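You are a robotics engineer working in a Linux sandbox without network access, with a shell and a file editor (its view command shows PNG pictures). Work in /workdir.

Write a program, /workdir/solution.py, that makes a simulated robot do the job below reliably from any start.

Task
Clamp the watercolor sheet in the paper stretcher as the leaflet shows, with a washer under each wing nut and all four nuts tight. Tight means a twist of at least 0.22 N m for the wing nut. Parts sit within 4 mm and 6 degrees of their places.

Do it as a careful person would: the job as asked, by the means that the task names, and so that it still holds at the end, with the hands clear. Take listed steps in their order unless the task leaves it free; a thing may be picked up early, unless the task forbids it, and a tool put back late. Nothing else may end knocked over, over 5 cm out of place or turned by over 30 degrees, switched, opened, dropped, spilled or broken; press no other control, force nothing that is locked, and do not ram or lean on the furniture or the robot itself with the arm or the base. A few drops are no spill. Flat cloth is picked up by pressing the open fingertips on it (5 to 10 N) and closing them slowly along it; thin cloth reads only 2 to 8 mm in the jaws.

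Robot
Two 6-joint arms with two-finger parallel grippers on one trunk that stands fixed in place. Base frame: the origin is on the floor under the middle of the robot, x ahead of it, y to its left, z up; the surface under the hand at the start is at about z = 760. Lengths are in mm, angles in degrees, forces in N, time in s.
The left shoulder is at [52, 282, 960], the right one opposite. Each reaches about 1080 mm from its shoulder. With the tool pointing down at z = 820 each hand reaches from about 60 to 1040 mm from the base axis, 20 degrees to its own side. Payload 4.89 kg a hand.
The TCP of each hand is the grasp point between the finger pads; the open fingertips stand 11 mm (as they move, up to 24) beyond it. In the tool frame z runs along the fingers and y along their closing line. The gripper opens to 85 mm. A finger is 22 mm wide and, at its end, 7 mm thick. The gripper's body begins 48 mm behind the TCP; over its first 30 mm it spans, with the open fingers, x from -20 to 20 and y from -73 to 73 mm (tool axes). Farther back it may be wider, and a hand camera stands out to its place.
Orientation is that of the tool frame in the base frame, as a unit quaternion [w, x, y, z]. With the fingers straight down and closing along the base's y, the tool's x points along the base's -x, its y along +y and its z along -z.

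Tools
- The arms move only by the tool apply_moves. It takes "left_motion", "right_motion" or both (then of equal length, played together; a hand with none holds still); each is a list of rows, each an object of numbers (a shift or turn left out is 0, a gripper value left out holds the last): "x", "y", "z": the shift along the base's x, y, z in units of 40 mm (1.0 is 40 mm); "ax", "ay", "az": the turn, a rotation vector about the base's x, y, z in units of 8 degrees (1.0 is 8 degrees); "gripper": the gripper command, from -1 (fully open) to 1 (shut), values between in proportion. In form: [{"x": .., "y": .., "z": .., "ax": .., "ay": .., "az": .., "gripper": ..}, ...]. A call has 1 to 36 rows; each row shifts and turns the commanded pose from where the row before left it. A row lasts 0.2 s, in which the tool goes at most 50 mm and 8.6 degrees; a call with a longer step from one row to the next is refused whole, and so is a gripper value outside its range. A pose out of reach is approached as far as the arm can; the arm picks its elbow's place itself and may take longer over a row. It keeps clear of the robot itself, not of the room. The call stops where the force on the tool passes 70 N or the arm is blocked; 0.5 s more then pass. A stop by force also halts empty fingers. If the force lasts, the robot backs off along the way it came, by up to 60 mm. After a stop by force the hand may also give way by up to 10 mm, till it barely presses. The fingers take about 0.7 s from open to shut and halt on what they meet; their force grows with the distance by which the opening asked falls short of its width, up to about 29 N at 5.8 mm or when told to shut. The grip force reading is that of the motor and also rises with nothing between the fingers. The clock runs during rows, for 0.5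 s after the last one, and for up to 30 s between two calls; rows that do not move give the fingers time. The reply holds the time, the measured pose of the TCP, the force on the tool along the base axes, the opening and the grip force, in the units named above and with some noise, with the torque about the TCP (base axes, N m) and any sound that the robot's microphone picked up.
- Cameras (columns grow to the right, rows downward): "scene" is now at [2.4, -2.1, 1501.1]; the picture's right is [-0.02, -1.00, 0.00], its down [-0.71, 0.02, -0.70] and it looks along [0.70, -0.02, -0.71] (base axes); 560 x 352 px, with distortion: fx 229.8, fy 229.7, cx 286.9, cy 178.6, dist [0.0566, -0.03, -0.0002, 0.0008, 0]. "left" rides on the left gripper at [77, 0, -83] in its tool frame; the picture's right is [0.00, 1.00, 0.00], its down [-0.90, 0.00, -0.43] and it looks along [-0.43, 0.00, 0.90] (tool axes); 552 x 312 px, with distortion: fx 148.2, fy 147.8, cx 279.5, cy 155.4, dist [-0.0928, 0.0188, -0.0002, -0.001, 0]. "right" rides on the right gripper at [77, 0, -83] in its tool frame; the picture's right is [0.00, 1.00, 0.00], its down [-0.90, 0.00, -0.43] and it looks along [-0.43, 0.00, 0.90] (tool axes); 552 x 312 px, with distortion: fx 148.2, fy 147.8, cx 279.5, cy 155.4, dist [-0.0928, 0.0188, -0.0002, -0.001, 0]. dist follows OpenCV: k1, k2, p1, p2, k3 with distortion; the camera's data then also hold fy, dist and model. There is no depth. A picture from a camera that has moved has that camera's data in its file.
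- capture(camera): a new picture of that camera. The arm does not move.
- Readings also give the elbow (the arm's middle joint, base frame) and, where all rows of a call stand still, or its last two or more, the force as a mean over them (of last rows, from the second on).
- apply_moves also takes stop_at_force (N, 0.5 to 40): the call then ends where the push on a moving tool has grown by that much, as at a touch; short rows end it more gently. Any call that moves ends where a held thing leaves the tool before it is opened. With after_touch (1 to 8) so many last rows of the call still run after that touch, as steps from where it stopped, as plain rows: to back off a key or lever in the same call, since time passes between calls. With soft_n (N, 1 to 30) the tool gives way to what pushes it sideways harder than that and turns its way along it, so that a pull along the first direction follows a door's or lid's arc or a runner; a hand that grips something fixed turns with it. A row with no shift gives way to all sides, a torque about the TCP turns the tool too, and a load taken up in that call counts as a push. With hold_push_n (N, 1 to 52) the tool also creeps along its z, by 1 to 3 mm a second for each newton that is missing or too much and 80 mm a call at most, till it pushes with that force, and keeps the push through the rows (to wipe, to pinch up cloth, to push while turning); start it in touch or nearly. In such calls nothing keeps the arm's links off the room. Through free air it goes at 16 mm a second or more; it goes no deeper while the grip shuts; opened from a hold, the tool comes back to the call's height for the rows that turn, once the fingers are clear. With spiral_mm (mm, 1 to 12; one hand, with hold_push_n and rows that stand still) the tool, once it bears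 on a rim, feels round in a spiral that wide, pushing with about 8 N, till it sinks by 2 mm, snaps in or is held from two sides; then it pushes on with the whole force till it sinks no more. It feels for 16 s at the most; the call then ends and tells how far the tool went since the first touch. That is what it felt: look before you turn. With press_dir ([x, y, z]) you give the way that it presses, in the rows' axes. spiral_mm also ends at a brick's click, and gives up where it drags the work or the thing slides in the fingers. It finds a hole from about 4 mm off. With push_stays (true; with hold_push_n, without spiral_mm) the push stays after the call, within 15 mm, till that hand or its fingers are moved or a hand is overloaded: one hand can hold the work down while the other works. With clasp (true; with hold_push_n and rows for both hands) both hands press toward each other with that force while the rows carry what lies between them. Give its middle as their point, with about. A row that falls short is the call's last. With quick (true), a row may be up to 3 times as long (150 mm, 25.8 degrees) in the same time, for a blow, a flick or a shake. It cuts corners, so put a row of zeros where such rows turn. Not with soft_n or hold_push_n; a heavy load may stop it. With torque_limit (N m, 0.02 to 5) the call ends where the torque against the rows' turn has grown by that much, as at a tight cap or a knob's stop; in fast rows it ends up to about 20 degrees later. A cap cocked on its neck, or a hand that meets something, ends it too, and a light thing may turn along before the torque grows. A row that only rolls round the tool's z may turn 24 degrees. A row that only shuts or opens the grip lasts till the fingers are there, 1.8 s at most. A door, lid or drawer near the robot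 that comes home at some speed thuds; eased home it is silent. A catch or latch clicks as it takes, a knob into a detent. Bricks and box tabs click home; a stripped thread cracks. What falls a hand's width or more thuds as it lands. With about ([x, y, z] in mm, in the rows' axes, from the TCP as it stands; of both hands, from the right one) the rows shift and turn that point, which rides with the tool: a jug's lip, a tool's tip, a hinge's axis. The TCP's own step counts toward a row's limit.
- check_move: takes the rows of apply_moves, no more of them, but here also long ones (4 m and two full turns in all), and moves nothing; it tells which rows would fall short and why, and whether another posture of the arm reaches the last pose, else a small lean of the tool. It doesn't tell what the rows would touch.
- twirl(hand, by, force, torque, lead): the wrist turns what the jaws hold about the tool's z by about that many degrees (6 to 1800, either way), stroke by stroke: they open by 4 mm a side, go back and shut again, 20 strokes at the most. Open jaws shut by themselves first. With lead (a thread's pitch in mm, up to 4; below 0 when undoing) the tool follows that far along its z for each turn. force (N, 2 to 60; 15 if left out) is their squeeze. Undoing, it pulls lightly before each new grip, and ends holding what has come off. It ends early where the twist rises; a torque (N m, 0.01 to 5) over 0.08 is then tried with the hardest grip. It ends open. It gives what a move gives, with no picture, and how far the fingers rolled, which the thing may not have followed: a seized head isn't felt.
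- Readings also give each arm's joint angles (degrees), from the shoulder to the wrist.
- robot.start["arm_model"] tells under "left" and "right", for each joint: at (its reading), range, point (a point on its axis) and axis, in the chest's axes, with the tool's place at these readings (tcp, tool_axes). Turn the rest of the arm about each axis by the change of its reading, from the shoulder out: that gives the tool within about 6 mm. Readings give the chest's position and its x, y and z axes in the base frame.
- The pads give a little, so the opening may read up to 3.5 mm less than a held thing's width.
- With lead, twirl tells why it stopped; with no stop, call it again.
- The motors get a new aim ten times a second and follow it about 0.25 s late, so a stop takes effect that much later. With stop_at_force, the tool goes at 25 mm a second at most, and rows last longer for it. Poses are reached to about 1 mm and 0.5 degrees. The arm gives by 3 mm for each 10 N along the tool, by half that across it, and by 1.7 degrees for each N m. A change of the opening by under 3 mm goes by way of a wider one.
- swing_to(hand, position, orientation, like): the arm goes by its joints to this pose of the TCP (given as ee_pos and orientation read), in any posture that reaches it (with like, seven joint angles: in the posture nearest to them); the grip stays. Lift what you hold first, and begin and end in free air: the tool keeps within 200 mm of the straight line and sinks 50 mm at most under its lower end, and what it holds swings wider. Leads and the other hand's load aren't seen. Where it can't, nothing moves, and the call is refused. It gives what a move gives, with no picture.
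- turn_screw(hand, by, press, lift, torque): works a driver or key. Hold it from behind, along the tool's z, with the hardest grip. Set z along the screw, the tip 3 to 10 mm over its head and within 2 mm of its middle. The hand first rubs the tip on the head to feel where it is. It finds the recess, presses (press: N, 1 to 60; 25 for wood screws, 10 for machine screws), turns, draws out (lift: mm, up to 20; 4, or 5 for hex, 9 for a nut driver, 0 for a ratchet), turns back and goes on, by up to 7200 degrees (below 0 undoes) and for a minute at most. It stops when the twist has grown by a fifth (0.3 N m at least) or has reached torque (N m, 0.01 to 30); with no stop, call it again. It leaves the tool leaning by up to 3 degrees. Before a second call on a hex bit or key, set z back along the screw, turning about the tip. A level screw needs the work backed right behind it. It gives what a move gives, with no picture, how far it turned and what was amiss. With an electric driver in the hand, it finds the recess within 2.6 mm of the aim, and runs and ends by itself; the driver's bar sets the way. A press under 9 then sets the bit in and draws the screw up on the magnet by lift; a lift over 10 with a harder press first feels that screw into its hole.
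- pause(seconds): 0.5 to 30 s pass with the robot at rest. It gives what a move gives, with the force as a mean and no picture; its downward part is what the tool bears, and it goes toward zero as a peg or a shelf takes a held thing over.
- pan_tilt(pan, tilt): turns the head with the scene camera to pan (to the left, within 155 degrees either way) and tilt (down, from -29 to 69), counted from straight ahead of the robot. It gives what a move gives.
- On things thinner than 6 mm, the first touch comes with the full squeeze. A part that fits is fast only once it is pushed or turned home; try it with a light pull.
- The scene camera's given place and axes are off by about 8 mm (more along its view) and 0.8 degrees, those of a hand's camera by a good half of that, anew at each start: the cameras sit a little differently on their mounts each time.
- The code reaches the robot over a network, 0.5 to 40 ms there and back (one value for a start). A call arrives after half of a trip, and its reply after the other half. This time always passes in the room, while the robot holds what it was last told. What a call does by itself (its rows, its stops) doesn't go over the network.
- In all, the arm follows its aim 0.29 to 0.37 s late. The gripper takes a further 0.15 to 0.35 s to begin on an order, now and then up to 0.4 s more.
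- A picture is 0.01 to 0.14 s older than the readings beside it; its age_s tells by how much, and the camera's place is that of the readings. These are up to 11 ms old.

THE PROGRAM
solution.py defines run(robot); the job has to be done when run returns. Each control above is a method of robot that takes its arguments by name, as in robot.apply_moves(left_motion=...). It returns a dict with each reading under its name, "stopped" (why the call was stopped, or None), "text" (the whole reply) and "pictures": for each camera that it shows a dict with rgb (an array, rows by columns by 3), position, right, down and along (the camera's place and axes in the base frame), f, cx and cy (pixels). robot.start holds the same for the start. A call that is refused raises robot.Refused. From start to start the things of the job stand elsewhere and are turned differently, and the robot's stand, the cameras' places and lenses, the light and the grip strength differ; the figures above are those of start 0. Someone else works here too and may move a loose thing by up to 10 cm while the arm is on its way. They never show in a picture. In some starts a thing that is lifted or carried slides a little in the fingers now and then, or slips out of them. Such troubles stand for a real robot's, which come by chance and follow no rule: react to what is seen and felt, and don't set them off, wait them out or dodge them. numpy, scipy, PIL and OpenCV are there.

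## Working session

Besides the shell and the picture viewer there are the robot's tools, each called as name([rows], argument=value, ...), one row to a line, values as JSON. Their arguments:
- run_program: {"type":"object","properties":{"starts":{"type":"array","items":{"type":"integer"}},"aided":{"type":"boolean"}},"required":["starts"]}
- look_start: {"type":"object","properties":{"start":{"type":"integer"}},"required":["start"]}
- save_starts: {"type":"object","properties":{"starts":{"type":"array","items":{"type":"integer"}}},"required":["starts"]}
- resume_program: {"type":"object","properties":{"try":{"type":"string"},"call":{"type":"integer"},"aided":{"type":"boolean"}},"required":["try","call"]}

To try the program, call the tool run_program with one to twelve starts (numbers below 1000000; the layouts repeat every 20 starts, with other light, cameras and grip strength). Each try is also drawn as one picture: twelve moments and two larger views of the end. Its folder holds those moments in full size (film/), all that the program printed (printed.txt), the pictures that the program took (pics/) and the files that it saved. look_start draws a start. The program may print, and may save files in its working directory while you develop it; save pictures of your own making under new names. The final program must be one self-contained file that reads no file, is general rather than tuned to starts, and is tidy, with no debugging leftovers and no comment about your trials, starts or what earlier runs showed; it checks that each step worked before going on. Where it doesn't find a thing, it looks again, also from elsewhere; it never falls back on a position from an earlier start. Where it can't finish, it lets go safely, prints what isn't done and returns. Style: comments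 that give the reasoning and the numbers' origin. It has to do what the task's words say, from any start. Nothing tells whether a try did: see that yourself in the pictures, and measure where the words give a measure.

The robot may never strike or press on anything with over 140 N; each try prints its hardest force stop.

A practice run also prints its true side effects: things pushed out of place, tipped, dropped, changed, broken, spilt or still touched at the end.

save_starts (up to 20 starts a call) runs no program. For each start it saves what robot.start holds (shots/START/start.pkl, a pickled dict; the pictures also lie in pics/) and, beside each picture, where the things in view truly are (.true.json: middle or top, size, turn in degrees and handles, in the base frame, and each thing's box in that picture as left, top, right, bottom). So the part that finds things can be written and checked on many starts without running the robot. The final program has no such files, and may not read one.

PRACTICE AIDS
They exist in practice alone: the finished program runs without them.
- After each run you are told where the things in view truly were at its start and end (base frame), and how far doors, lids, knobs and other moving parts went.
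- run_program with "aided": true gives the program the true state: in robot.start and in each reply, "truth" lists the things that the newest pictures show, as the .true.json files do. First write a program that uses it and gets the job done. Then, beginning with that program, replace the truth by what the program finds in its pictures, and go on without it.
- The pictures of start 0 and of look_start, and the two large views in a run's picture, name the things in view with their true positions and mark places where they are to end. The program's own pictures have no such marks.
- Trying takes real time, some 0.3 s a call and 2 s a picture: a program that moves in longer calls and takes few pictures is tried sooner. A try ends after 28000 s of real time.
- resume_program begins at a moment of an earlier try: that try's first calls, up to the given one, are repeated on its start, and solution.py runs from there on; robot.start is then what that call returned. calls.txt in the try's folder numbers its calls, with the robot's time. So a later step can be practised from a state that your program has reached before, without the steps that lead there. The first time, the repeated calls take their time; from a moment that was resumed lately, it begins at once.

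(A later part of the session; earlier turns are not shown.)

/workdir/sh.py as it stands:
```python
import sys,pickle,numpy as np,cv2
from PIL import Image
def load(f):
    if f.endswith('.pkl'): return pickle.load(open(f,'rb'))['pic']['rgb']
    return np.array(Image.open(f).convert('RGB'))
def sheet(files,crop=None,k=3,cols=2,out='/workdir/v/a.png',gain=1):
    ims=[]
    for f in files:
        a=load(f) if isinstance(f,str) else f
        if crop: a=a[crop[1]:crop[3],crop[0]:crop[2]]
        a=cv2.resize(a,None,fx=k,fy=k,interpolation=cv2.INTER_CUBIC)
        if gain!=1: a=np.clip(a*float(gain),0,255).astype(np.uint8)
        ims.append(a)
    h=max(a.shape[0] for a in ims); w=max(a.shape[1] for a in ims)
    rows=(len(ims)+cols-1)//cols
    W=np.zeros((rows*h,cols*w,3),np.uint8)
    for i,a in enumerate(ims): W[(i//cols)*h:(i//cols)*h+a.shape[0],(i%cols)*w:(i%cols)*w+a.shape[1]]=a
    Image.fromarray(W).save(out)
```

```bash
cd /workdir; cat runs/004_start0/printed.txt | cut -c1-120
```

```text
1.6 left [601.5, 452.8, 998.4] [0.0, 0.0, 1.0, -0.002] F [-0.8, -0.2, -0.2] T [-0.02, 0.01, 0.01] w 85.1 0.1 None []
3.9 right [681.6, -430.9, 899.4] [-0.001, 0.0, 1.0, 0.002] F [-0.5, 0.4, -0.2] T [-0.04, -0.01, 0.01] w 85.1 0.1 None []
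4.7 right [681.3, -430.6, 899.2] [0.0, 0.0, 1.0, 0.0] F [0.4, -0.5, 0.5] T [-0.01, 0.05, -0.01] w 85.1 0.0 None []
5.5 right [681.4, -430.6, 899.2] [0.0, 0.0, 1.0, 0.0] F [-0.4, -0.2, 0.0] T [0.01, 0.01, 0.0] w 85.1 0.1 None []
6.3 right [681.4, -430.6, 899.2] [0.0, 0.0, 1.0, 0.0] F [-1.4, -0.5, 0.2] T [0.0, 0.0, -0.04] w 85.1 0.1 None []
7.1 right [681.4, -430.6, 899.2] [0.0, 0.0, 1.0, 0.0] F [-0.4, -0.3, -0.8] T [-0.01, 0.03, 0.04] w 85.1 0.1 None []
7.9 right [681.6, -429.6, 899.2] [0.0, 0.0, 1.0, 0.0] F [0.6, -0.1, 0.4] T [0.03, 0.0, -0.01] w 85.1 0.2 None []
8.7 right [682.3, -429.5, 899.2] [0.0, 0.0, 1.0, 0.0] F [-0.8, -0.8, 0.4] T [-0.02, -0.01, 0.03] w 85.1 0.1 None []
9.5 right [681.5, -430.3, 899.2] [0.0, 0.0, 1.0, 0.0] F [0.0, -0.1, -0.3] T [0.0, 0.0, -0.01] w 85.1 0.0 None []
10.3 right [680.2, -430.4, 899.1] [0.0, 0.0, 1.0, 0.0] F [-0.1, -0.5, 1.2] T [0.01, 0.03, -0.03] w 85.1 0.0 None []
11.1 right [680.2, -430.4, 899.2] [0.0, 0.0, 1.0, 0.0] F [-0.2, 0.7, 0.7] T [0.0, -0.02, -0.03] w 85.1 0.1 None []
11.9 right [680.2, -430.4, 899.2] [0.0, 0.0, 1.0, 0.0] F [-0.3, 0.6, 0.3] T [0.01, 0.02, 0.01] w 85.1 0.1 None []
12.7 right [680.3, -429.4, 897.0] [0.0, 0.0, 1.0, 0.0] F [-0.4, 0.1, 0.1] T [0.02, -0.01, -0.01] w 85.1 0.1 None []
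13.5 right [679.1, -427.5, 897.3] [0.0, 0.0, 1.0, 0.0] F [-0.2, -0.6, -0.2] T [-0.02, 0.01, -0.02] w 85.1 0.0 None []
14.3 right [679.5, -425.5, 897.2] [0.0, 0.0, 1.0, 0.0] F [0.3, 0.1, 0.3] T [-0.02, 0.01, -0.02] w 85.1 0.0 None []
15.1 right [680.8, -385.1, 897.2] [0.0, 0.0, 1.0, -0.001] F [-0.3, 0.7, 1.2] T [0.01, 0.03, -0.02] w 85.1 0.1 None []
16.3 right [680.8, -385.5, 897.1] [0.0, 0.0, 1.0, 0.0] F [-0.2, -0.1, 1.3] T [-0.02, 0.04, 0.0] w 85.1 0.0 None []
17.1 right [679.7, -425.4, 898.4] [0.0, 0.0, 1.0, 0.002] F [0.6, 0.6, 0.0] T [0.05, 0.01, 0.0] w 85.1 0.0 None []
18.3 right [679.7, -425.2, 898.4] [0.0, 0.0, 1.0, 0.0] F [-0.6, -0.9, -1.0] T [0.01, -0.03, -0.02] w 85.1 0.1 None []
19.7 right [682.2, -424.8, 938.5] [0.0, 0.0, 1.0, 0.0] F [0.5, 0.5, 0.6] T [-0.02, 0.04, -0.04] w 85.1 0.0 None []
21.1 right [680.7, -424.0, 898.4] [0.0, 0.0, 1.0, 0.0] F [0.0, -0.5, -0.2] T [0.01, 0.01, 0.01] w 85.1 0.0 None []
real 24.472306728363037
22.1 right [738.2, -432.7, 868.3] [-0.001, 0.0, 1.0, 0.0] F [-0.5, -0.1, 0.0] T [-0.02, 0.0, -0.01] w 85.1 0.0 None []
23.3 right [737.9, -432.9, 867.8] [0.0, 0.0, 1.0, 0.0] F [0.1, 0.5, 0.0] T [-0.02, 0.03, -0.03] w 85.1 0.0 None []
26.3 right [718.9, -402.0, 866.6] [0.001, -0.707, 0.707, -0.001] F [0.0, -0.1, -0.1] T [-0.02, -0.01, 0.03] w 85.1 0.1 N
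27.5 right [718.9, -402.0, 866.5] [0.0, -0.706, 0.708, 0.0] F [-0.5, 0.4, -0.1] T [0.04, 0.03, -0.01] w 85.1 0.0 None []
32.8 right [718.6, -457.0, 865.8] [-0.001, 0.706, 0.708, -0.001] F [-0.2, -0.8, -1.0] T [-0.04, 0.0, -0.01] w 85.1 0.1 N
34.0 right [718.5, -456.9, 865.7] [-0.001, 0.705, 0.709, -0.001] F [0.3, 0.9, 0.7] T [-0.01, -0.04, -0.02] w 85.1 0.0 No
37.0 right [735.4, -429.8, 841.2] [-0.216, -0.001, 0.976, 0.0] F [-0.1, 0.2, 1.1] T [0.03, -0.02, -0.03] w 85.1 0.0 None
38.2 right [735.2, -430.0, 841.1] [-0.216, 0.001, 0.976, 0.0] F [0.0, 0.5, 0.6] T [-0.01, -0.02, 0.02] w 85.1 0.0 None [
40.2 right [744.1, -430.6, 878.8] [0.216, 0.001, 0.976, -0.001] F [0.2, -0.4, 0.2] T [-0.02, -0.02, 0.04] w 85.1 0.0 Non
41.4 right [744.2, -430.5, 878.5] [0.215, 0.001, 0.977, -0.001] F [0.1, 0.4, 0.6] T [0.02, 0.01, 0.02] w 85.1 0.1 None [
44.6 right [720.2, -444.1, 841.8] [-0.152, -0.69, 0.692, -0.15] F [-0.9, -0.2, 0.2] T [-0.01, 0.01, -0.02] w 85.1 0.0 No
45.9 right [720.2, -444.0, 842.3] [-0.151, -0.689, 0.692, -0.151] F [0.0, 0.5, 0.0] T [-0.04, -0.02, -0.03] w 85.1 0.0 N
48.3 right [693.4, -392.6, 865.2] [0.002, 0.966, -0.257, 0.003] F [-0.2, 0.6, 1.3] T [-0.01, 0.0, 0.02] w 85.1 0.0 None 
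49.5 right [693.5, -392.6, 865.3] [0.002, 0.966, -0.258, 0.003] F [0.2, 0.5, -0.3] T [0.0, 0.0, -0.04] w 85.1 0.0 None [
53.9 right [715.0, -429.5, 969.9] [0.004, 0.0, 1.0, -0.003] F [-0.1, -0.4, 0.6] T [0.01, -0.01, -0.01] w 85.1 0.1 None [
55.1 right [714.9, -429.3, 969.6] [0.003, -0.001, 1.0, -0.003] F [-0.6, 0.3, -0.1] T [-0.04, 0.02, 0.01] w 85.1 0.0 None
real 70.41043376922607
56.1 right [682.0, -433.1, 900.7] [-0.001, -0.001, 1.0, 0.003] F [0.2, 0.2, 0.0] T [0.01, -0.01, -0.02] w 85.1 0.0 None 
57.3 right [682.0, -433.2, 900.8] [-0.001, -0.001, 1.0, 0.003] F [0.3, -0.4, 0.7] T [-0.03, 0.02, 0.0] w 60.3 0.0 None [
58.6 right [682.0, -433.2, 900.8] [-0.001, -0.001, 1.0, 0.003] F [-0.4, 0.0, 0.5] T [0.0, 0.02, 0.02] w 40.4 0.1 None []
59.8 right [682.1, -433.2, 900.8] [-0.001, -0.001, 1.0, 0.003] F [-0.3, 0.1, -0.1] T [0.02, -0.03, -0.03] w 20.4 0.0 Non
61.0 right [682.1, -433.2, 900.8] [-0.001, -0.001, 1.0, 0.003] F [-0.4, -0.5, 0.3] T [0.0, 0.01, 0.0] w 10.1 0.0 None []
62.2 right [682.1, -433.2, 900.8] [-0.001, -0.001, 1.0, 0.003] F [-0.6, -0.5, -0.1] T [-0.01, -0.03, -0.03] w 0.0 21.3 N
real 82.54434251785278
```

```bash
cd /workdir; cat > cam.py <<'E'
import numpy as np, cv2, pickle
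from scipy.spatial.transform import Rotation as Rot
from scipy.optimize import least_squares
class View:
    def __init__(s,p,fix=None):
        s.rgb=np.asarray(p['rgb']); s.p0=np.array(p['position'],float)
        R=np.array([p['right'],p['down'],p['along']],float).T
        u,_,vt=np.linalg.svd(R); s.R0=u@vt
        s.f=np.array([p['f'],p.get('fy',p['f'])]); s.c=np.array([p['cx'],p['cy']]); s.k=np.array(p['dist'],float)
        s.mount(np.zeros(6) if fix is None else fix)
    def mount(s,fix):
        s.p=s.p0+s.R0@fix[:3]; s.R=s.R0@Rot.from_rotvec(np.radians(fix[3:6])).as_matrix(); return s
    def distort(s,x,y):
        k1,k2,p1,p2,k3=s.k; r2=x*x+y*y; g=1+r2*(k1+r2*(k2+r2*k3))
        return x*g+2*p1*x*y+p2*(r2+2*x*x), y*g+p1*(r2+2*y*y)+2*p2*x*y
    def project(s,P):
        q=(np.asarray(P,float)-s.p)@s.R; z=np.maximum(q[...,2],1e-3)
        x,y=s.distort(np.clip(q[...,0]/z,-4,4),np.clip(q[...,1]/z,-4,4))
        return np.stack([x,y],-1)*s.f+s.c
    def ray(s,uv):
        d=(np.asarray(uv,float)-s.c)/s.f; x,y=d[...,0].copy(),d[...,1].copy()
        for _ in range(25):
            a,b=s.distort(x,y); x+=0.8*(d[...,0]-a); y+=0.8*(d[...,1]-b)
        r=np.stack([x,y,np.ones_like(x)],-1)@s.R.T
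        return r/np.linalg.norm(r,axis=-1,keepdims=True)
    def on_plane(s,uv,z):
        r=s.ray(uv); return s.p+r*((z-s.p[2])/r[...,2])[...,None]
    def ortho(s,x0,x1,y0,y1,z,res=1.,img=None,interp=cv2.INTER_CUBIC):
        X,Y=np.meshgrid(np.arange(x0,x1,res),np.arange(y0,y1,res),indexing='ij')
        uv=s.project(np.stack([X,Y,np.full_like(X,z)],-1)).astype(np.float32)
        return cv2.remap(s.rgb if img is None else img,uv[...,0],uv[...,1],interp)
def loadv(f,fix=None):
    d=pickle.load(open(f,'rb')); v=View(d['pic'],fix); v.d=d; return v
E
cat > cal1.py <<'E'
from cam import *
from sh import sheet
import itertools,time
V=[loadv(f'runs/004_start0/cal{i}.pkl') for i in range(8)]
for v in V[:3]:
    q=v.d['right_orientation']; R=Rot.from_quat([q[1],q[2],q[3],q[0]]).as_matrix()
    print(R.T@(v.p0-v.d['right_ee_pos']),(R.T@v.R0).round(4).tolist())
box=(560,860,-620,-300)
fix=np.zeros(6); z=760
mask=np.ones((312,552),np.uint8)*255; mask[180:]=0; mask[:, :40]=0; mask[:,-40:]=0; mask[:3]=0
for it,rad in enumerate((12,3)):
    t=time.time()
    for v in V: v.mount(fix)
    O=[cv2.cvtColor(v.ortho(*box,z),cv2.COLOR_RGB2GRAY).astype(np.float32) for v in V]
    M=[cv2.erode(v.ortho(*box,z,img=mask,interp=cv2.INTER_NEAREST),np.ones((2*(10+rad)+1,)*2),borderValue=0) for v in V]
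    pairs=[]
    for i,j in itertools.combinations(range(len(V)),2):
        pts=cv2.goodFeaturesToTrack(O[i],40,0.05,12,mask=M[i]&M[j],blockSize=9)
        if pts is None: continue
        A=[];B=[]
        for c,r in pts[:,0].astype(int):
            m=cv2.matchTemplate(O[j][r-10-rad:r+11+rad,c-10-rad:c+11+rad],O[i][r-10:r+11,c-10:c+11],cv2.TM_CCOEFF_NORMED)
            a,b=np.unravel_index(m.argmax(),m.shape)
            if m[a,b]<0.85 or not(0<a<2*rad and 0<b<2*rad): continue
            da=(m[a-1,b]-m[a+1,b])/(2*(m[a-1,b]-2*m[a,b]+m[a+1,b])); db=(m[a,b-1]-m[a,b+1])/(2*(m[a,b-1]-2*m[a,b]+m[a,b+1]))
            A.append([box[0]+r,box[2]+c,z]); B.append([box[0]+r+a+da-rad,box[2]+c+b+db-rad,z])
        if A: pairs.append((i,j,V[i].ray(V[i].project(A))@V[i].R,V[j].ray(V[j].project(B))@V[j].R))
    def res(x,split=False):
        for v in V: v.mount(x)
        o=[]
        for i,j,a,b in pairs:
            ra=a@V[i].R.T; rb=b@V[j].R.T
            o.append(((V[i].p+ra*((x[6]-V[i].p[2])/ra[:,2:]))-(V[j].p+rb*((x[6]-V[j].p[2])/rb[:,2:])))[:,:2])
        return o if split else np.concatenate(o).ravel()
    r=least_squares(res,np.r_[fix,z],loss='cauchy',f_scale=0.5)
    fix=r.x[:6]; z=r.x[6]; print(r.x.round(2),len(r.fun)//2,np.median(abs(r.fun)),time.time()-t)
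for (i,j,_,_),o in zip(pairs,res(r.x,True)): print(i,j,len(o),np.median(o,0).round(2),end=' | ')
np.save('fixR0.npy',fix)
sheet([v.ortho(*box,z) for v in V],k=1.3,cols=4)
sheet([f'runs/004_start0/g{w}.pkl' for w in (60,40,20,10,0)],crop=(150,150,410,312),k=2.2,cols=3,out='v/b.png',gain=2)
E
python3 cal1.py
```

```text
Traceback (most recent call last):
  File "/workdir/cal1.py", line 6, in <module>
    q=v.d['right_orientation']; R=Rot.from_quat([q[1],q[2],q[3],q[0]]).as_matrix()
      ~~~^^^^^^^^^^^^^^^^^^^^^
KeyError: 'right_orientation'
```

View /workdir/v/b.png

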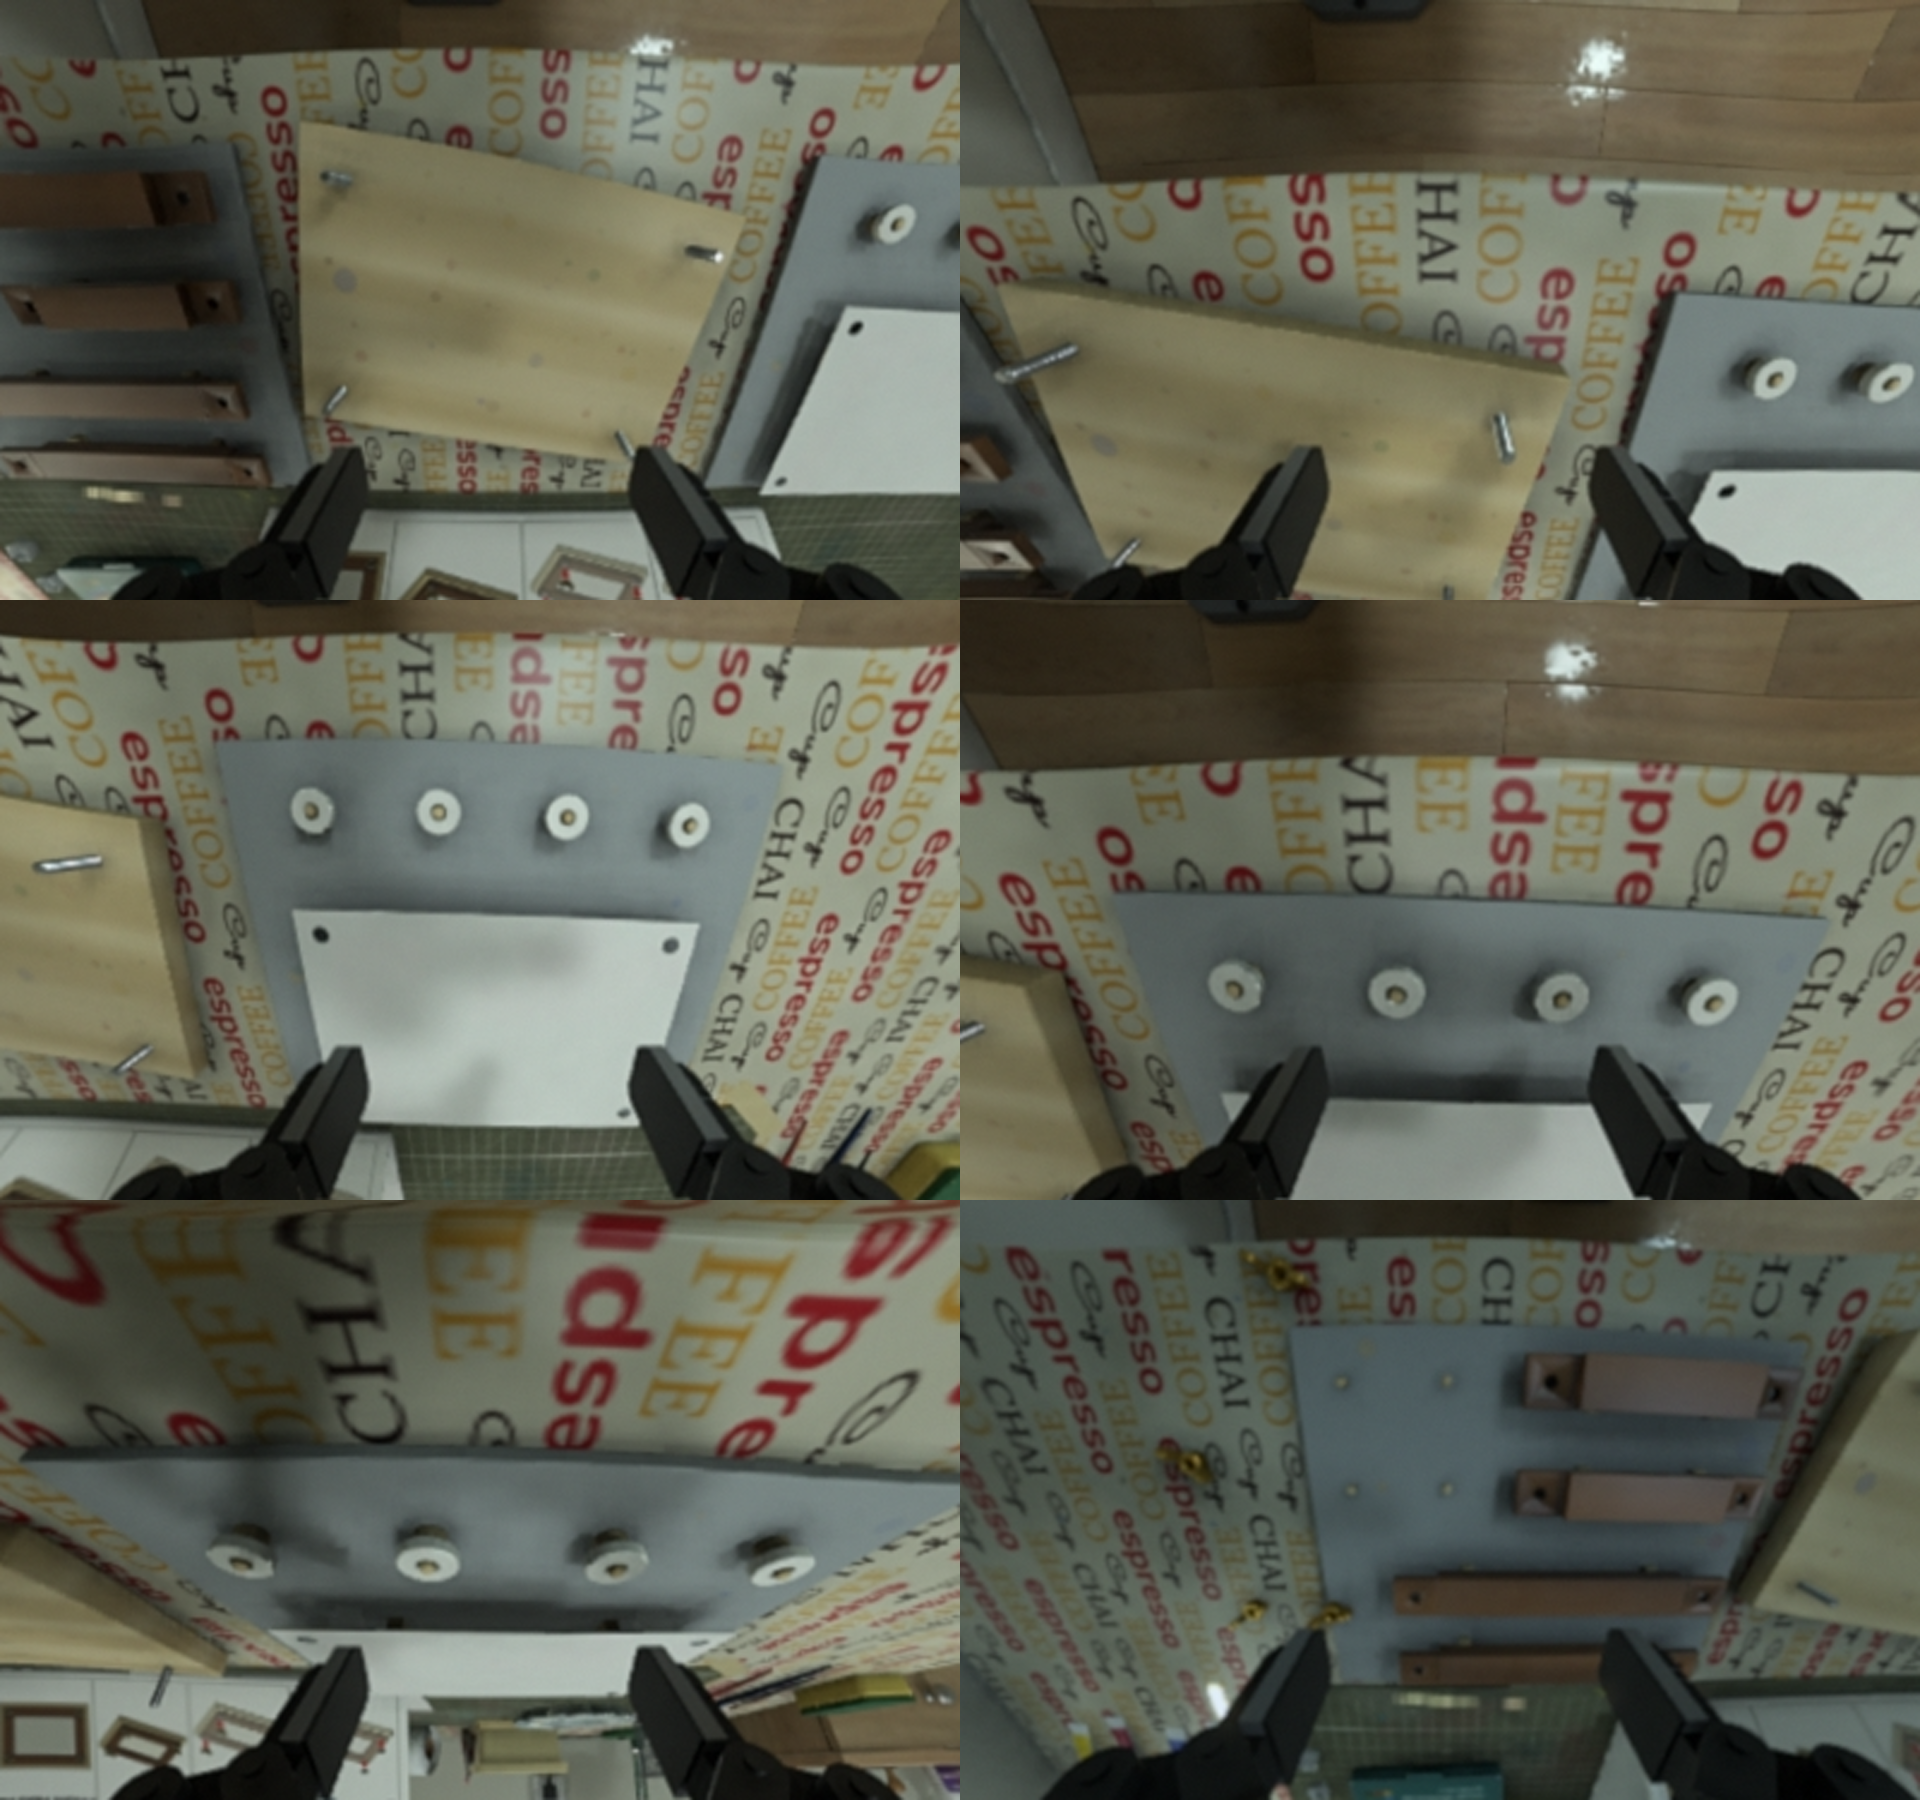

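```bash
cd /workdir; python3 -c "
import pickle
d=pickle.load(open('runs/004_start0/cal0.pkl','rb')); print({k:v for k,v in d.items() if k!='pic'})"; python3 - <<'E'
import re
s=open('/workdir/cal1.py').read()
a=s.index('for v in V[:3]'); b=s.index('box=')
open('/workdir/cal1.py','w').write(s[:a]+s[b:])
E
python3 cal1.py; tail -qn1 runs/004_start0/calls.txt; python3 -c "
import json,glob
import numpy as np
for f in sorted(glob.glob('runs/004_start0/pics/*right.json'))[-5:]: print(open(f).read()[:150])
"
```

```text
{'stopped': None, 'text': 'taken', 'taken': ''}
[-6.0600e+00  3.8600e+00  9.8400e+00 -6.1000e-01  3.2000e-01 -2.5000e-01
  7.6003e+02] 489 0.14125324790677496 0.8324286937713623
[-5.8400e+00  3.9200e+00  9.9000e+00 -5.8000e-01  2.7000e-01 -2.2000e-01
  7.5997e+02] 1016 0.13250741675770428 0.759770393371582
0 1 38 [0.15 0.06] | 0 2 38 [0.16 0.12] | 0 3 40 [0.21 0.07] | 0 4 39 [0.07 0.1 ] | 0 5 40 [0.07 0.12] | 0 6 38 [0.02 0.25] | 0 7 39 [0.24 0.31] | 1 2 36 [0.03 0.01] | 1 3 35 [-0.03  0.  ] | 1 4 34 [0.02 0.16] | 1 5 39 [-0.15  0.17] | 1 6 36 [-0.11  0.14] | 1 7 31 [0.01 0.32] | 2 3 35 [ 0.01 -0.13] | 2 4 34 [-0.    0.06] | 2 5 36 [-0.14 -0.01] | 2 6 35 [-0.17 -0.01] | 2 7 32 [0.06 0.14] | 3 4 37 [-0.08 -0.06] | 3 5 38 [-0.08  0.01] | 3 6 39 [-0.11  0.2 ] | 3 7 37 [0.08 0.21] | 4 5 40 [-0.05 -0.04] | 4 6 34 [-0.15  0.02] | 4 7 35 [0.12 0.21] | 5 6 40 [-0.05  0.24] | 5 7 36 [0.08 0.22] | 6 7 25 [0.24 0.19] | 56 62.3 s capture
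{"position": [606.4, -433.0, 983.7], "right": [-0.0035, 1.0, 0.0058], "down": [0.9034, 0.0007, 0.4288], "along": [0.4288, 0.0067, -0.9034], "f": 148.2
{"position": [606.4, -433.0, 983.7], "right": [-0.0035, 1.0, 0.0058], "down": [0.9034, 0.0007, 0.4289], "along": [0.4288, 0.0067, -0.9034], "f": 148.2
{"position": [606.4, -433.0, 983.7], "right": [-0.0035, 1.0, 0.0058], "down": [0.9033, 0.0007, 0.4289], "along": [0.4289, 0.0067, -0.9033], "f": 148.2
{"position": [606.4, -433.0, 983.7], "right": [-0.0034, 1.0, 0.0058], "down": [0.9034, 0.0007, 0.4289], "along": [0.4289, 0.0067, -0.9033], "f": 148.2
{"position": [606.4, -433.0, 983.7], "right": [-0.0035, 1.0, 0.0058], "down": [0.9033, 0.0007, 0.4289], "along": [0.4289, 0.0067, -0.9033], "f": 148.2
```

```bash
cd /workdir; cat > base.py <<'E'
import numpy as np, cv2, time, pickle, json
from scipy.spatial.transform import Rotation as Rot

def R_of(q): return Rot.from_quat([q[1],q[2],q[3],q[0]]).as_matrix()
DOWN=np.diag([-1.,1,-1])
def Rz(a): return Rot.from_euler('z',a,degrees=True).as_matrix()
def Ry(a): return Rot.from_euler('y',a,degrees=True).as_matrix()
def Rx(a): return Rot.from_euler('x',a,degrees=True).as_matrix()
np.set_printoptions(precision=1,suppress=True)
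class Bot:
    def __init__(s,robot):
        s.r=robot; s.last=robot.start; s.n=0
        s.cmd={h:s.pose(h) for h in ('left','right')}
    def pose(s,h): return np.array(s.last[h+'_ee_pos'],float),R_of(s.last[h+'_orientation'])
    def rows(s,h,p,R=None,step=45,grip=None,n=None,rstep=8):
        p0,R0=s.cmd[h]
        if R is None: R=R0
        d=np.array(p,float)-p0; rv=np.degrees(Rot.from_matrix(R@R0.T).as_rotvec())
        n=n or max(1,int(np.ceil(max(np.linalg.norm(d)/step,np.linalg.norm(rv)/rstep))))
        row=dict(x=d[0]/n/40,y=d[1]/n/40,z=d[2]/n/40,ax=rv[0]/n/8,ay=rv[1]/n/8,az=rv[2]/n/8)
        if grip is not None: row['gripper']=grip
        return [dict(row) for _ in range(n)]
    def log(s,h,tag=''):
        l=s.last; p,R=s.pose(h)
        print('%.1f'%l['time_s'],tag,h[0],p,'e',p-s.cmd[h][0],np.degrees(Rot.from_matrix(R@s.cmd[h][1].T).as_rotvec()),'F',l[h+'_force'],'T',l[h+'_ft_torque'],'w',l[h+'_grip_width'],l[h+'_gripper_force'],l['stopped'] or '',l.get('sound',''))
    def do(s,h,rows,**k):
        s.last=s.r.apply_moves(**{h+'_motion':rows},**k)
        p,R=s.cmd[h]
        for r in rows:
            p=p+40*np.array([r.get(a,0) for a in 'xyz']); R=Rot.from_rotvec([8*r.get('a'+a,0) for a in 'xyz'],degrees=True).as_matrix()@R
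        s.cmd[h]=(p,R)
        s.log(h)
        if s.last['stopped'] or 'hold_push_n' in k or 'soft_n' in k: s.cmd[h]=s.pose(h)
        return s.last
    def go(s,h,p,R=None,step=45,grip=None,n=None,rest=0,**k):
        return s.do(h,s.rows(h,p,R,step,grip,n)+[{}]*rest,**k)
    def grip(s,h,w,n=1):
        return s.do(h,[dict(gripper=1-2*w/85)]*n)
    def shot(s,c,name):
        l=s.r.capture(camera=c); p=l['pictures'][c]
        d={k:v for k,v in s.last.items() if k!='pictures'}; d['pic']={k:p[k] for k in p}
        pickle.dump(d,open(name+'.pkl','wb'))
        return p
    def cam(s,h,c,yaw,tilt,name,roll=0):
        R=Rz(yaw)@Ry(tilt)@Rx(roll)@DOWN
        s.go(h,np.array(c)-R@np.array([77,0,-83.]),R,rest=2); s.shot(h,name)
E
cat base.py > solution.py; cat >> solution.py <<'E'
def run(robot):
    b=Bot(robot)
    k=0
    for c,yaw,tilt in [([640,400,950],0,0),([680,350,950],80,20),([680,480,950],-90,0),([600,400,900],0,-25)]:
        b.cam('left',c,yaw,tilt,'lcal%d'%k); k+=1
    b.cam('left',[612,427,825],0,-42,'washer')
    b.cam('left',[560,427,900],0,-42,'sh0')
    b.go('left',[600,500,950],DOWN,grip=1)
    b.cam('right',[600,-200,900],0,-42,'x0')
    b.cam('right',[600,-206,835],0,-42,'shortend')
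    b.cam('right',[730,-277,850],0,-25,'longend')
    b.cam('right',[640,-411,900],0,-42,'x1')
    b.cam('right',[640,-411,812],0,-42,'nut')
    b.cam('right',[640,0,900],0,-42,'x2')
    b.cam('right',[600,5,840],0,-42,'stud')
    b.cam('right',[690,85,930],0,10,'st')
    b.cam('right',[700,180,900],90,-42,'x3')
    b.cam('right',[690,200,850],80,-42,'side0')
    # press the sheet's corner
    b.go('left',[706,470,830],DOWN)
    for z in (812,808,805,802,799,796):
        b.go('left',[706,470,z],DOWN,rest=3)
    b.shot('right','side1'); b.shot('left','press')
    b.go('left',[706,470,830],DOWN)
    b.shot('right','side2')
    for i in range(6):
        b.do('left',[dict(x=0.5/40)]); print(b.last['left_joint angles'])
E
```

```text
(no output)
```

run_program(starts=[0])

```text
start 0: the program ran to its end; ended at 57 s after 50 calls; force stops 0; side effects: none; picture: runs/005_start0/film.png
truly, at the start (base frame, mm): paper stretcher middle [709.0, 85.0, 784.0], turned -100.0 degrees; watercolor sheet middle [770.0, 394.0, 785.0], turned -92.0 degrees; short lap bar middle [638.0, -145.0, 783.0], turned -90.0 degrees; long lap bar middle [758.0, -185.0, 783.0], turned -90.0 degrees; short lap bar middle [695.0, -145.0, 783.0], turned -90.0 degrees; long lap bar middle [815.0, -185.0, 783.0], turned -90.0 degrees; nylon washer middle [652.0, 487.0, 777.0], turned -92.0 degrees; nylon washer middle [650.0, 427.0, 777.0], turned -92.0 degrees; nylon washer middle [648.0, 367.0, 777.0], turned -92.0 degrees; nylon washer middle [646.0, 307.0, 777.0], turned -92.0 degrees; wing nut middle [782.0, -396.0, 770.0], turned -62.0 degrees; wing nut middle [587.0, -340.0, 770.0], turned 68.0 degrees; wing nut middle [679.0, -411.0, 770.0], turned 56.0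 degrees; wing nut middle [779.0, -335.0, 778.0], turned -70.0 degrees; stretcher bar board middle [728.0, -200.0, 768.0], turned -90.0 degrees; paper rest board middle [734.0, 395.0, 772.0], turned -92.0 degrees
truly, at the end (base frame, mm): paper stretcher middle [709.0, 85.0, 784.0], turned -100.0 degrees; watercolor sheet middle [775.0, 397.0, 785.0], turned -89.0 degrees; long lap bar middle [758.0, -185.0, 783.0], turned -90.0 degrees; nylon washer middle [652.0, 487.0, 777.0], turned -92.0 degrees; nylon washer middle [650.0, 427.0, 777.0], turned -92.0 degrees; nylon washer middle [648.0, 367.0, 777.0], turned -92.0 degrees; nylon washer middle [646.0, 307.0, 777.0], turned -92.0 degrees; paper rest board middle [734.0, 395.0, 772.0], turned -92.0 degrees; stretcher leaflet middle [970.0, 104.0, 895.0], turned -91.0 degrees; medium round brush middle [990.0, 665.0, 765.0], turned 2.0 degrees; large round brush middle [1002.0, 710.0, 766.0], turned -3.0 degrees; flower palette middle [1117.0, 517.0, 770.0], turned -90.0 degrees; sponge middle [960.0, 820.0, 776.0]
truly, parts that move: watercolour set lid turns from 0 (shut) to 184 (open) degrees: -0 at the start, -0 to -0 on the way, -0 at the end
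  
31.2  r [754.   -0.2 892.5] e [ 1.2 -0.2  2.7] [-0.3  0.1  0. ] F [-0.8, -0.1, -1.3] T [0.0, 0.02, 0.01] w 85.1 0.1  
32.6  r [712.7   5.3 831.2] e [-0.1  0.3  1.4] [-0.3  0.1  0. ] F [-0.5, -0.5, -0.4] T [0.0, 0.04, 0.0] w 85.1 0.1  
35.0  r [752.7  84.8 836.8] e [ 1.3 -0.2  1.9] [ 0.  -0.   0.1] F [0.3, -0.2, 0.0] T [-0.01, 0.03, -0.02] w 85.1 0.1  
38.7  r [698.5 291.5 890.1] e [-1.5 -1.3  0.3] [-0.   0.1 -0. ] F [0.0, 0.6, -0.3] T [-0.01, -0.01, -0.02] w 85.1 0.2  
40.1  r [709.1 310.4 840.1] e [-0.5 -0.6  0.3] [-0.1 -0.2  0.1] F [-0.2, -0.1, -0.5] T [0.03, 0.02, 0.03] w 85.1 0.1  
42.4  l [707.4 471.2 830.1] e [1.4 1.2 0.1] [ 0.   0.3 -0.2] F [-0.4, -0.2, 0.3] T [0.0, 0.01, 0.02] w 0.0 22.8  
44.6  l [707.8 469.3 812.8] e [ 1.8 -0.7  0.8] [ 0.   0.3 -0.2] F [-0.1, -1.0, 0.6] T [-0.01, 0.0, -0.01] w 0.0 23.3  
46.0  l [708.7 470.2 809.8] e [2.7 0.2 1.8] [ 0.   0.3 -0.2] F [1.1, -0.6, -0.1] T [0.01, 0.03, -0.02] w 0.0 23.5  
47.4  l [707.7 470.3 806.6] e [1.7 0.3 1.6] [ 0.   0.3 -0.2] F [-0.2, 1.0, 1.0] T [0.01, 0.02, 0.0] w 0.0 23.6  
48.8  l [708.  470.1 805.1] e [2.  0.1 3.1] [ 0.   0.2 -0.2] F [-0.5, -0.2, 4.1] T [-0.02, -0.02, -0.01] w 0.0 23.4  
50.2  l [708.3 470.4 804.6] e [2.3 0.4 5.6] [ 0.   0.  -0.2] F [-0.6, 0.6, 8.1] T [0.01, -0.06, 0.02] w 0.0 23.6  
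51.6  l [708.9 470.6 804. ] e [2.9 0.6 8. ] [ 0.1 -0.2 -0.2] F [-2.0, 1.9, 14.4] T [0.03, -0.12, -0.04] w 0.0 23.7  
52.5  l [707.4 471.  829.2] e [ 1.4  1.  -0.8] [ 0.   0.3 -0.2] F [-0.8, -0.1, -0.2] T [0.01, -0.03, 0.01] w 0.0 23.2  
53.3  l [708.1 470.6 829.9] e [ 1.6  0.6 -0.1] [ 0.   0.3 -0.2] F [-0.1, -0.1, 0.2] T [0.01, -0.04, 0.02] w 0.0 23.5  
[-16.3, 32.9, 0.0, 95.7, 128.3, 90.1, -16.5]
54.1  l [708.2 470.6 829.9] e [ 1.2  0.6 -0.1] [ 0.   0.3 -0.2] F [-0.3, 0.9, 0.9] T [0.02, 0.01, 0.01] w 0.0 23.3  
[-16.3, 32.9, 0.0, 95.7, 128.3, 90.1, -16.5]
54.9  l [708.2 470.6 829.9] e [ 0.7  0.6 -0.1] [ 0.   0.3 -0.2] F [-0.7, -0.5, 0.0] T [-0.03, -0.01, 0.01] w 0.0 23.5  
[-16.3, 32.9, 0.0, 95.7, 128.3, 90.1, -16.5]
55.7  l [709.1 470.5 830.6] e [1.1 0.5 0.6] [ 0.   0.3 -0.2] F [0.6, 0.0, -0.4] T [0.01, 0.02, 0.02] w 0.0 23.7  
[-16.3, 32.9, 0.0, 95.4, 128.1, 90.1, -16.5]
56.5  l [709.  471.7 831.8] e [0.5 1.7 1.8] [ 0.   0.3 -0.2] F [0.3, -0.4, -0.1] T [-0.02, 0.0, 0.02] w 0.0 23.1  
[-16.4, 32.9, 0.0, 95.4, 128.0, 90.0, -16.6]
57.3  l [709.9 470.6 831.8] e [0.9 0.6 1.8] [ 0.   0.3 -0.2] F [-0.3, 0.5, -0.6] T [-0.01, -0.01, 0.01] w 0.0 23.3  
[-16.3, 33.0, 0.0, 95.2, 127.9, 90.1, -16.5]
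```

```bash
cd /workdir; cat runs/005_start0/printed.txt | cut -c1-150; python3 -c "
from sh import *
d='runs/005_start0/'
sheet([d+x+'.pkl' for x in ['washer','shortend','longend','nut','stud','side0','side1','press']],crop=(100,0,460,220),k=2.2,gain=1.5)
"
```

```text
2.2  l [720.1 400.5 865.7] e [ 3.1  0.5 -1.3] [0. 0. 0.] F [0.1, -0.1, 0.7] T [-0.03, 0.01, 0.01] w 85.1 0.1  
5.5  l [687.6 394.1 846.1] e [-0.   0.8  0.4] [ 0.2  0.  -0.1] F [0.2, -0.4, 0.2] T [0.01, 0.03, 0.0] w 85.1 0.0  
10.9  l [681.4 402.4 867.8] e [ 1.4 -0.6  0.8] [-0. -0. -0.] F [0.6, -0.2, -0.9] T [-0.01, -0.03, -0.02] w 85.1 0.1  
14.3  l [705.5 400.2 858.6] e [0.6 0.2 1.3] [-0.   0.  -0.4] F [0.1, -0.1, -0.9] T [0.02, 0.01, 0.0] w 85.1 0.1  
16.0  l [725.6 427.  814.4] e [ 0.8 -0.  -0.4] [ 0.2  0.1 -0.2] F [0.0, -0.1, -0.3] T [0.01, 0.03, -0.01] w 85.1 0.2  
17.6  l [672.6 425.  890.2] e [-0.2 -2.   0.4] [ 0.2  0.1 -0.2] F [0.1, 0.0, -0.1] T [-0.01, 0.0, 0.0] w 85.1 0.0  
19.4  l [601.5 500.5 951. ] e [1.5 0.5 1. ] [-0.2 -0.1 -0.1] F [-0.4, 1.2, -0.2] T [-0.01, 0.02, 0.03] w 0.0 23.1  
21.6  r [ 713.2 -202.3  888.9] e [ 0.4 -2.3 -0.9] [0.  0.1 0.3] F [-0.8, 0.2, 0.0] T [-0.03, -0.01, -0.03] w 85.1 0.1  
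23.1  r [ 713.8 -208.   823.2] e [ 1.  -2.  -1.6] [0.  0.1 0.3] F [0.1, 0.3, -0.4] T [0.01, 0.01, 0.01] w 85.1 0.1  
24.9  r [ 833.7 -279.7  809.9] e [-1.2 -2.7  2.6] [ 0.2 -0.1  0. ] F [0.7, 0.5, 0.1] T [0.0, 0.03, -0.03] w 85.1 0.1  
26.7  r [ 750.  -413.2  889.7] e [-2.8 -2.2 -0.1] [-0.3  0.1  0. ] F [0.0, -0.3, -0.6] T [0.04, -0.02, -0.01] w 85.1 0.1  
28.1  r [ 751.8 -411.2  800.4] e [-1.  -0.2 -1.4] [-0.3  0.1  0. ] F [0.4, -0.6, 0.0] T [0.04, -0.01, 0.01] w 85.1 0.1  
31.2  r [754.   -0.2 892.5] e [ 1.2 -0.2  2.7] [-0.3  0.1  0. ] F [-0.8, -0.1, -1.3] T [0.0, 0.02, 0.01] w 85.1 0.1  
32.6  r [712.7   5.3 831.2] e [-0.1  0.3  1.4] [-0.3  0.1  0. ] F [-0.5, -0.5, -0.4] T [0.0, 0.04, 0.0] w 85.1 0.1  
35.0  r [752.7  84.8 836.8] e [ 1.3 -0.2  1.9] [ 0.  -0.   0.1] F [0.3, -0.2, 0.0] T [-0.01, 0.03, -0.02] w 85.1 0.1  
38.7  r [698.5 291.5 890.1] e [-1.5 -1.3  0.3] [-0.   0.1 -0. ] F [0.0, 0.6, -0.3] T [-0.01, -0.01, -0.02] w 85.1 0.2  
40.1  r [709.1 310.4 840.1] e [-0.5 -0.6  0.3] [-0.1 -0.2  0.1] F [-0.2, -0.1, -0.5] T [0.03, 0.02, 0.03] w 85.1 0.1  
42.4  l [707.4 471.2 830.1] e [1.4 1.2 0.1] [ 0.   0.3 -0.2] F [-0.4, -0.2, 0.3] T [0.0, 0.01, 0.02] w 0.0 22.8  
44.6  l [707.8 469.3 812.8] e [ 1.8 -0.7  0.8] [ 0.   0.3 -0.2] F [-0.1, -1.0, 0.6] T [-0.01, 0.0, -0.01] w 0.0 23.3  
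46.0  l [708.7 470.2 809.8] e [2.7 0.2 1.8] [ 0.   0.3 -0.2] F [1.1, -0.6, -0.1] T [0.01, 0.03, -0.02] w 0.0 23.5  
47.4  l [707.7 470.3 806.6] e [1.7 0.3 1.6] [ 0.   0.3 -0.2] F [-0.2, 1.0, 1.0] T [0.01, 0.02, 0.0] w 0.0 23.6  
48.8  l [708.  470.1 805.1] e [2.  0.1 3.1] [ 0.   0.2 -0.2] F [-0.5, -0.2, 4.1] T [-0.02, -0.02, -0.01] w 0.0 23.4  
50.2  l [708.3 470.4 804.6] e [2.3 0.4 5.6] [ 0.   0.  -0.2] F [-0.6, 0.6, 8.1] T [0.01, -0.06, 0.02] w 0.0 23.6  
51.6  l [708.9 470.6 804. ] e [2.9 0.6 8. ] [ 0.1 -0.2 -0.2] F [-2.0, 1.9, 14.4] T [0.03, -0.12, -0.04] w 0.0 23.7  
52.5  l [707.4 471.  829.2] e [ 1.4  1.  -0.8] [ 0.   0.3 -0.2] F [-0.8, -0.1, -0.2] T [0.01, -0.03, 0.01] w 0.0 23.2  
53.3  l [708.1 470.6 829.9] e [ 1.6  0.6 -0.1] [ 0.   0.3 -0.2] F [-0.1, -0.1, 0.2] T [0.01, -0.04, 0.02] w 0.0 23.5  
[-16.3, 32.9, 0.0, 95.7, 128.3, 90.1, -16.5]
54.1  l [708.2 470.6 829.9] e [ 1.2  0.6 -0.1] [ 0.   0.3 -0.2] F [-0.3, 0.9, 0.9] T [0.02, 0.01, 0.01] w 0.0 23.3  
[-16.3, 32.9, 0.0, 95.7, 128.3, 90.1, -16.5]
54.9  l [708.2 470.6 829.9] e [ 0.7  0.6 -0.1] [ 0.   0.3 -0.2] F [-0.7, -0.5, 0.0] T [-0.03, -0.01, 0.01] w 0.0 23.5  
[-16.3, 32.9, 0.0, 95.7, 128.3, 90.1, -16.5]
55.7  l [709.1 470.5 830.6] e [1.1 0.5 0.6] [ 0.   0.3 -0.2] F [0.6, 0.0, -0.4] T [0.01, 0.02, 0.02] w 0.0 23.7  
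[-16.3, 32.9, 0.0, 95.4, 128.1, 90.1, -16.5]
56.5  l [709.  471.7 831.8] e [0.5 1.7 1.8] [ 0.   0.3 -0.2] F [0.3, -0.4, -0.1] T [-0.02, 0.0, 0.02] w 0.0 23.1  
[-16.4, 32.9, 0.0, 95.4, 128.0, 90.0, -16.6]
57.3  l [709.9 470.6 831.8] e [0.9 0.6 1.8] [ 0.   0.3 -0.2] F [-0.3, 0.5, -0.6] T [-0.01, -0.01, 0.01] w 0.0 23.3  
[-16.3, 33.0, 0.0, 95.2, 127.9, 90.1, -16.5]
```

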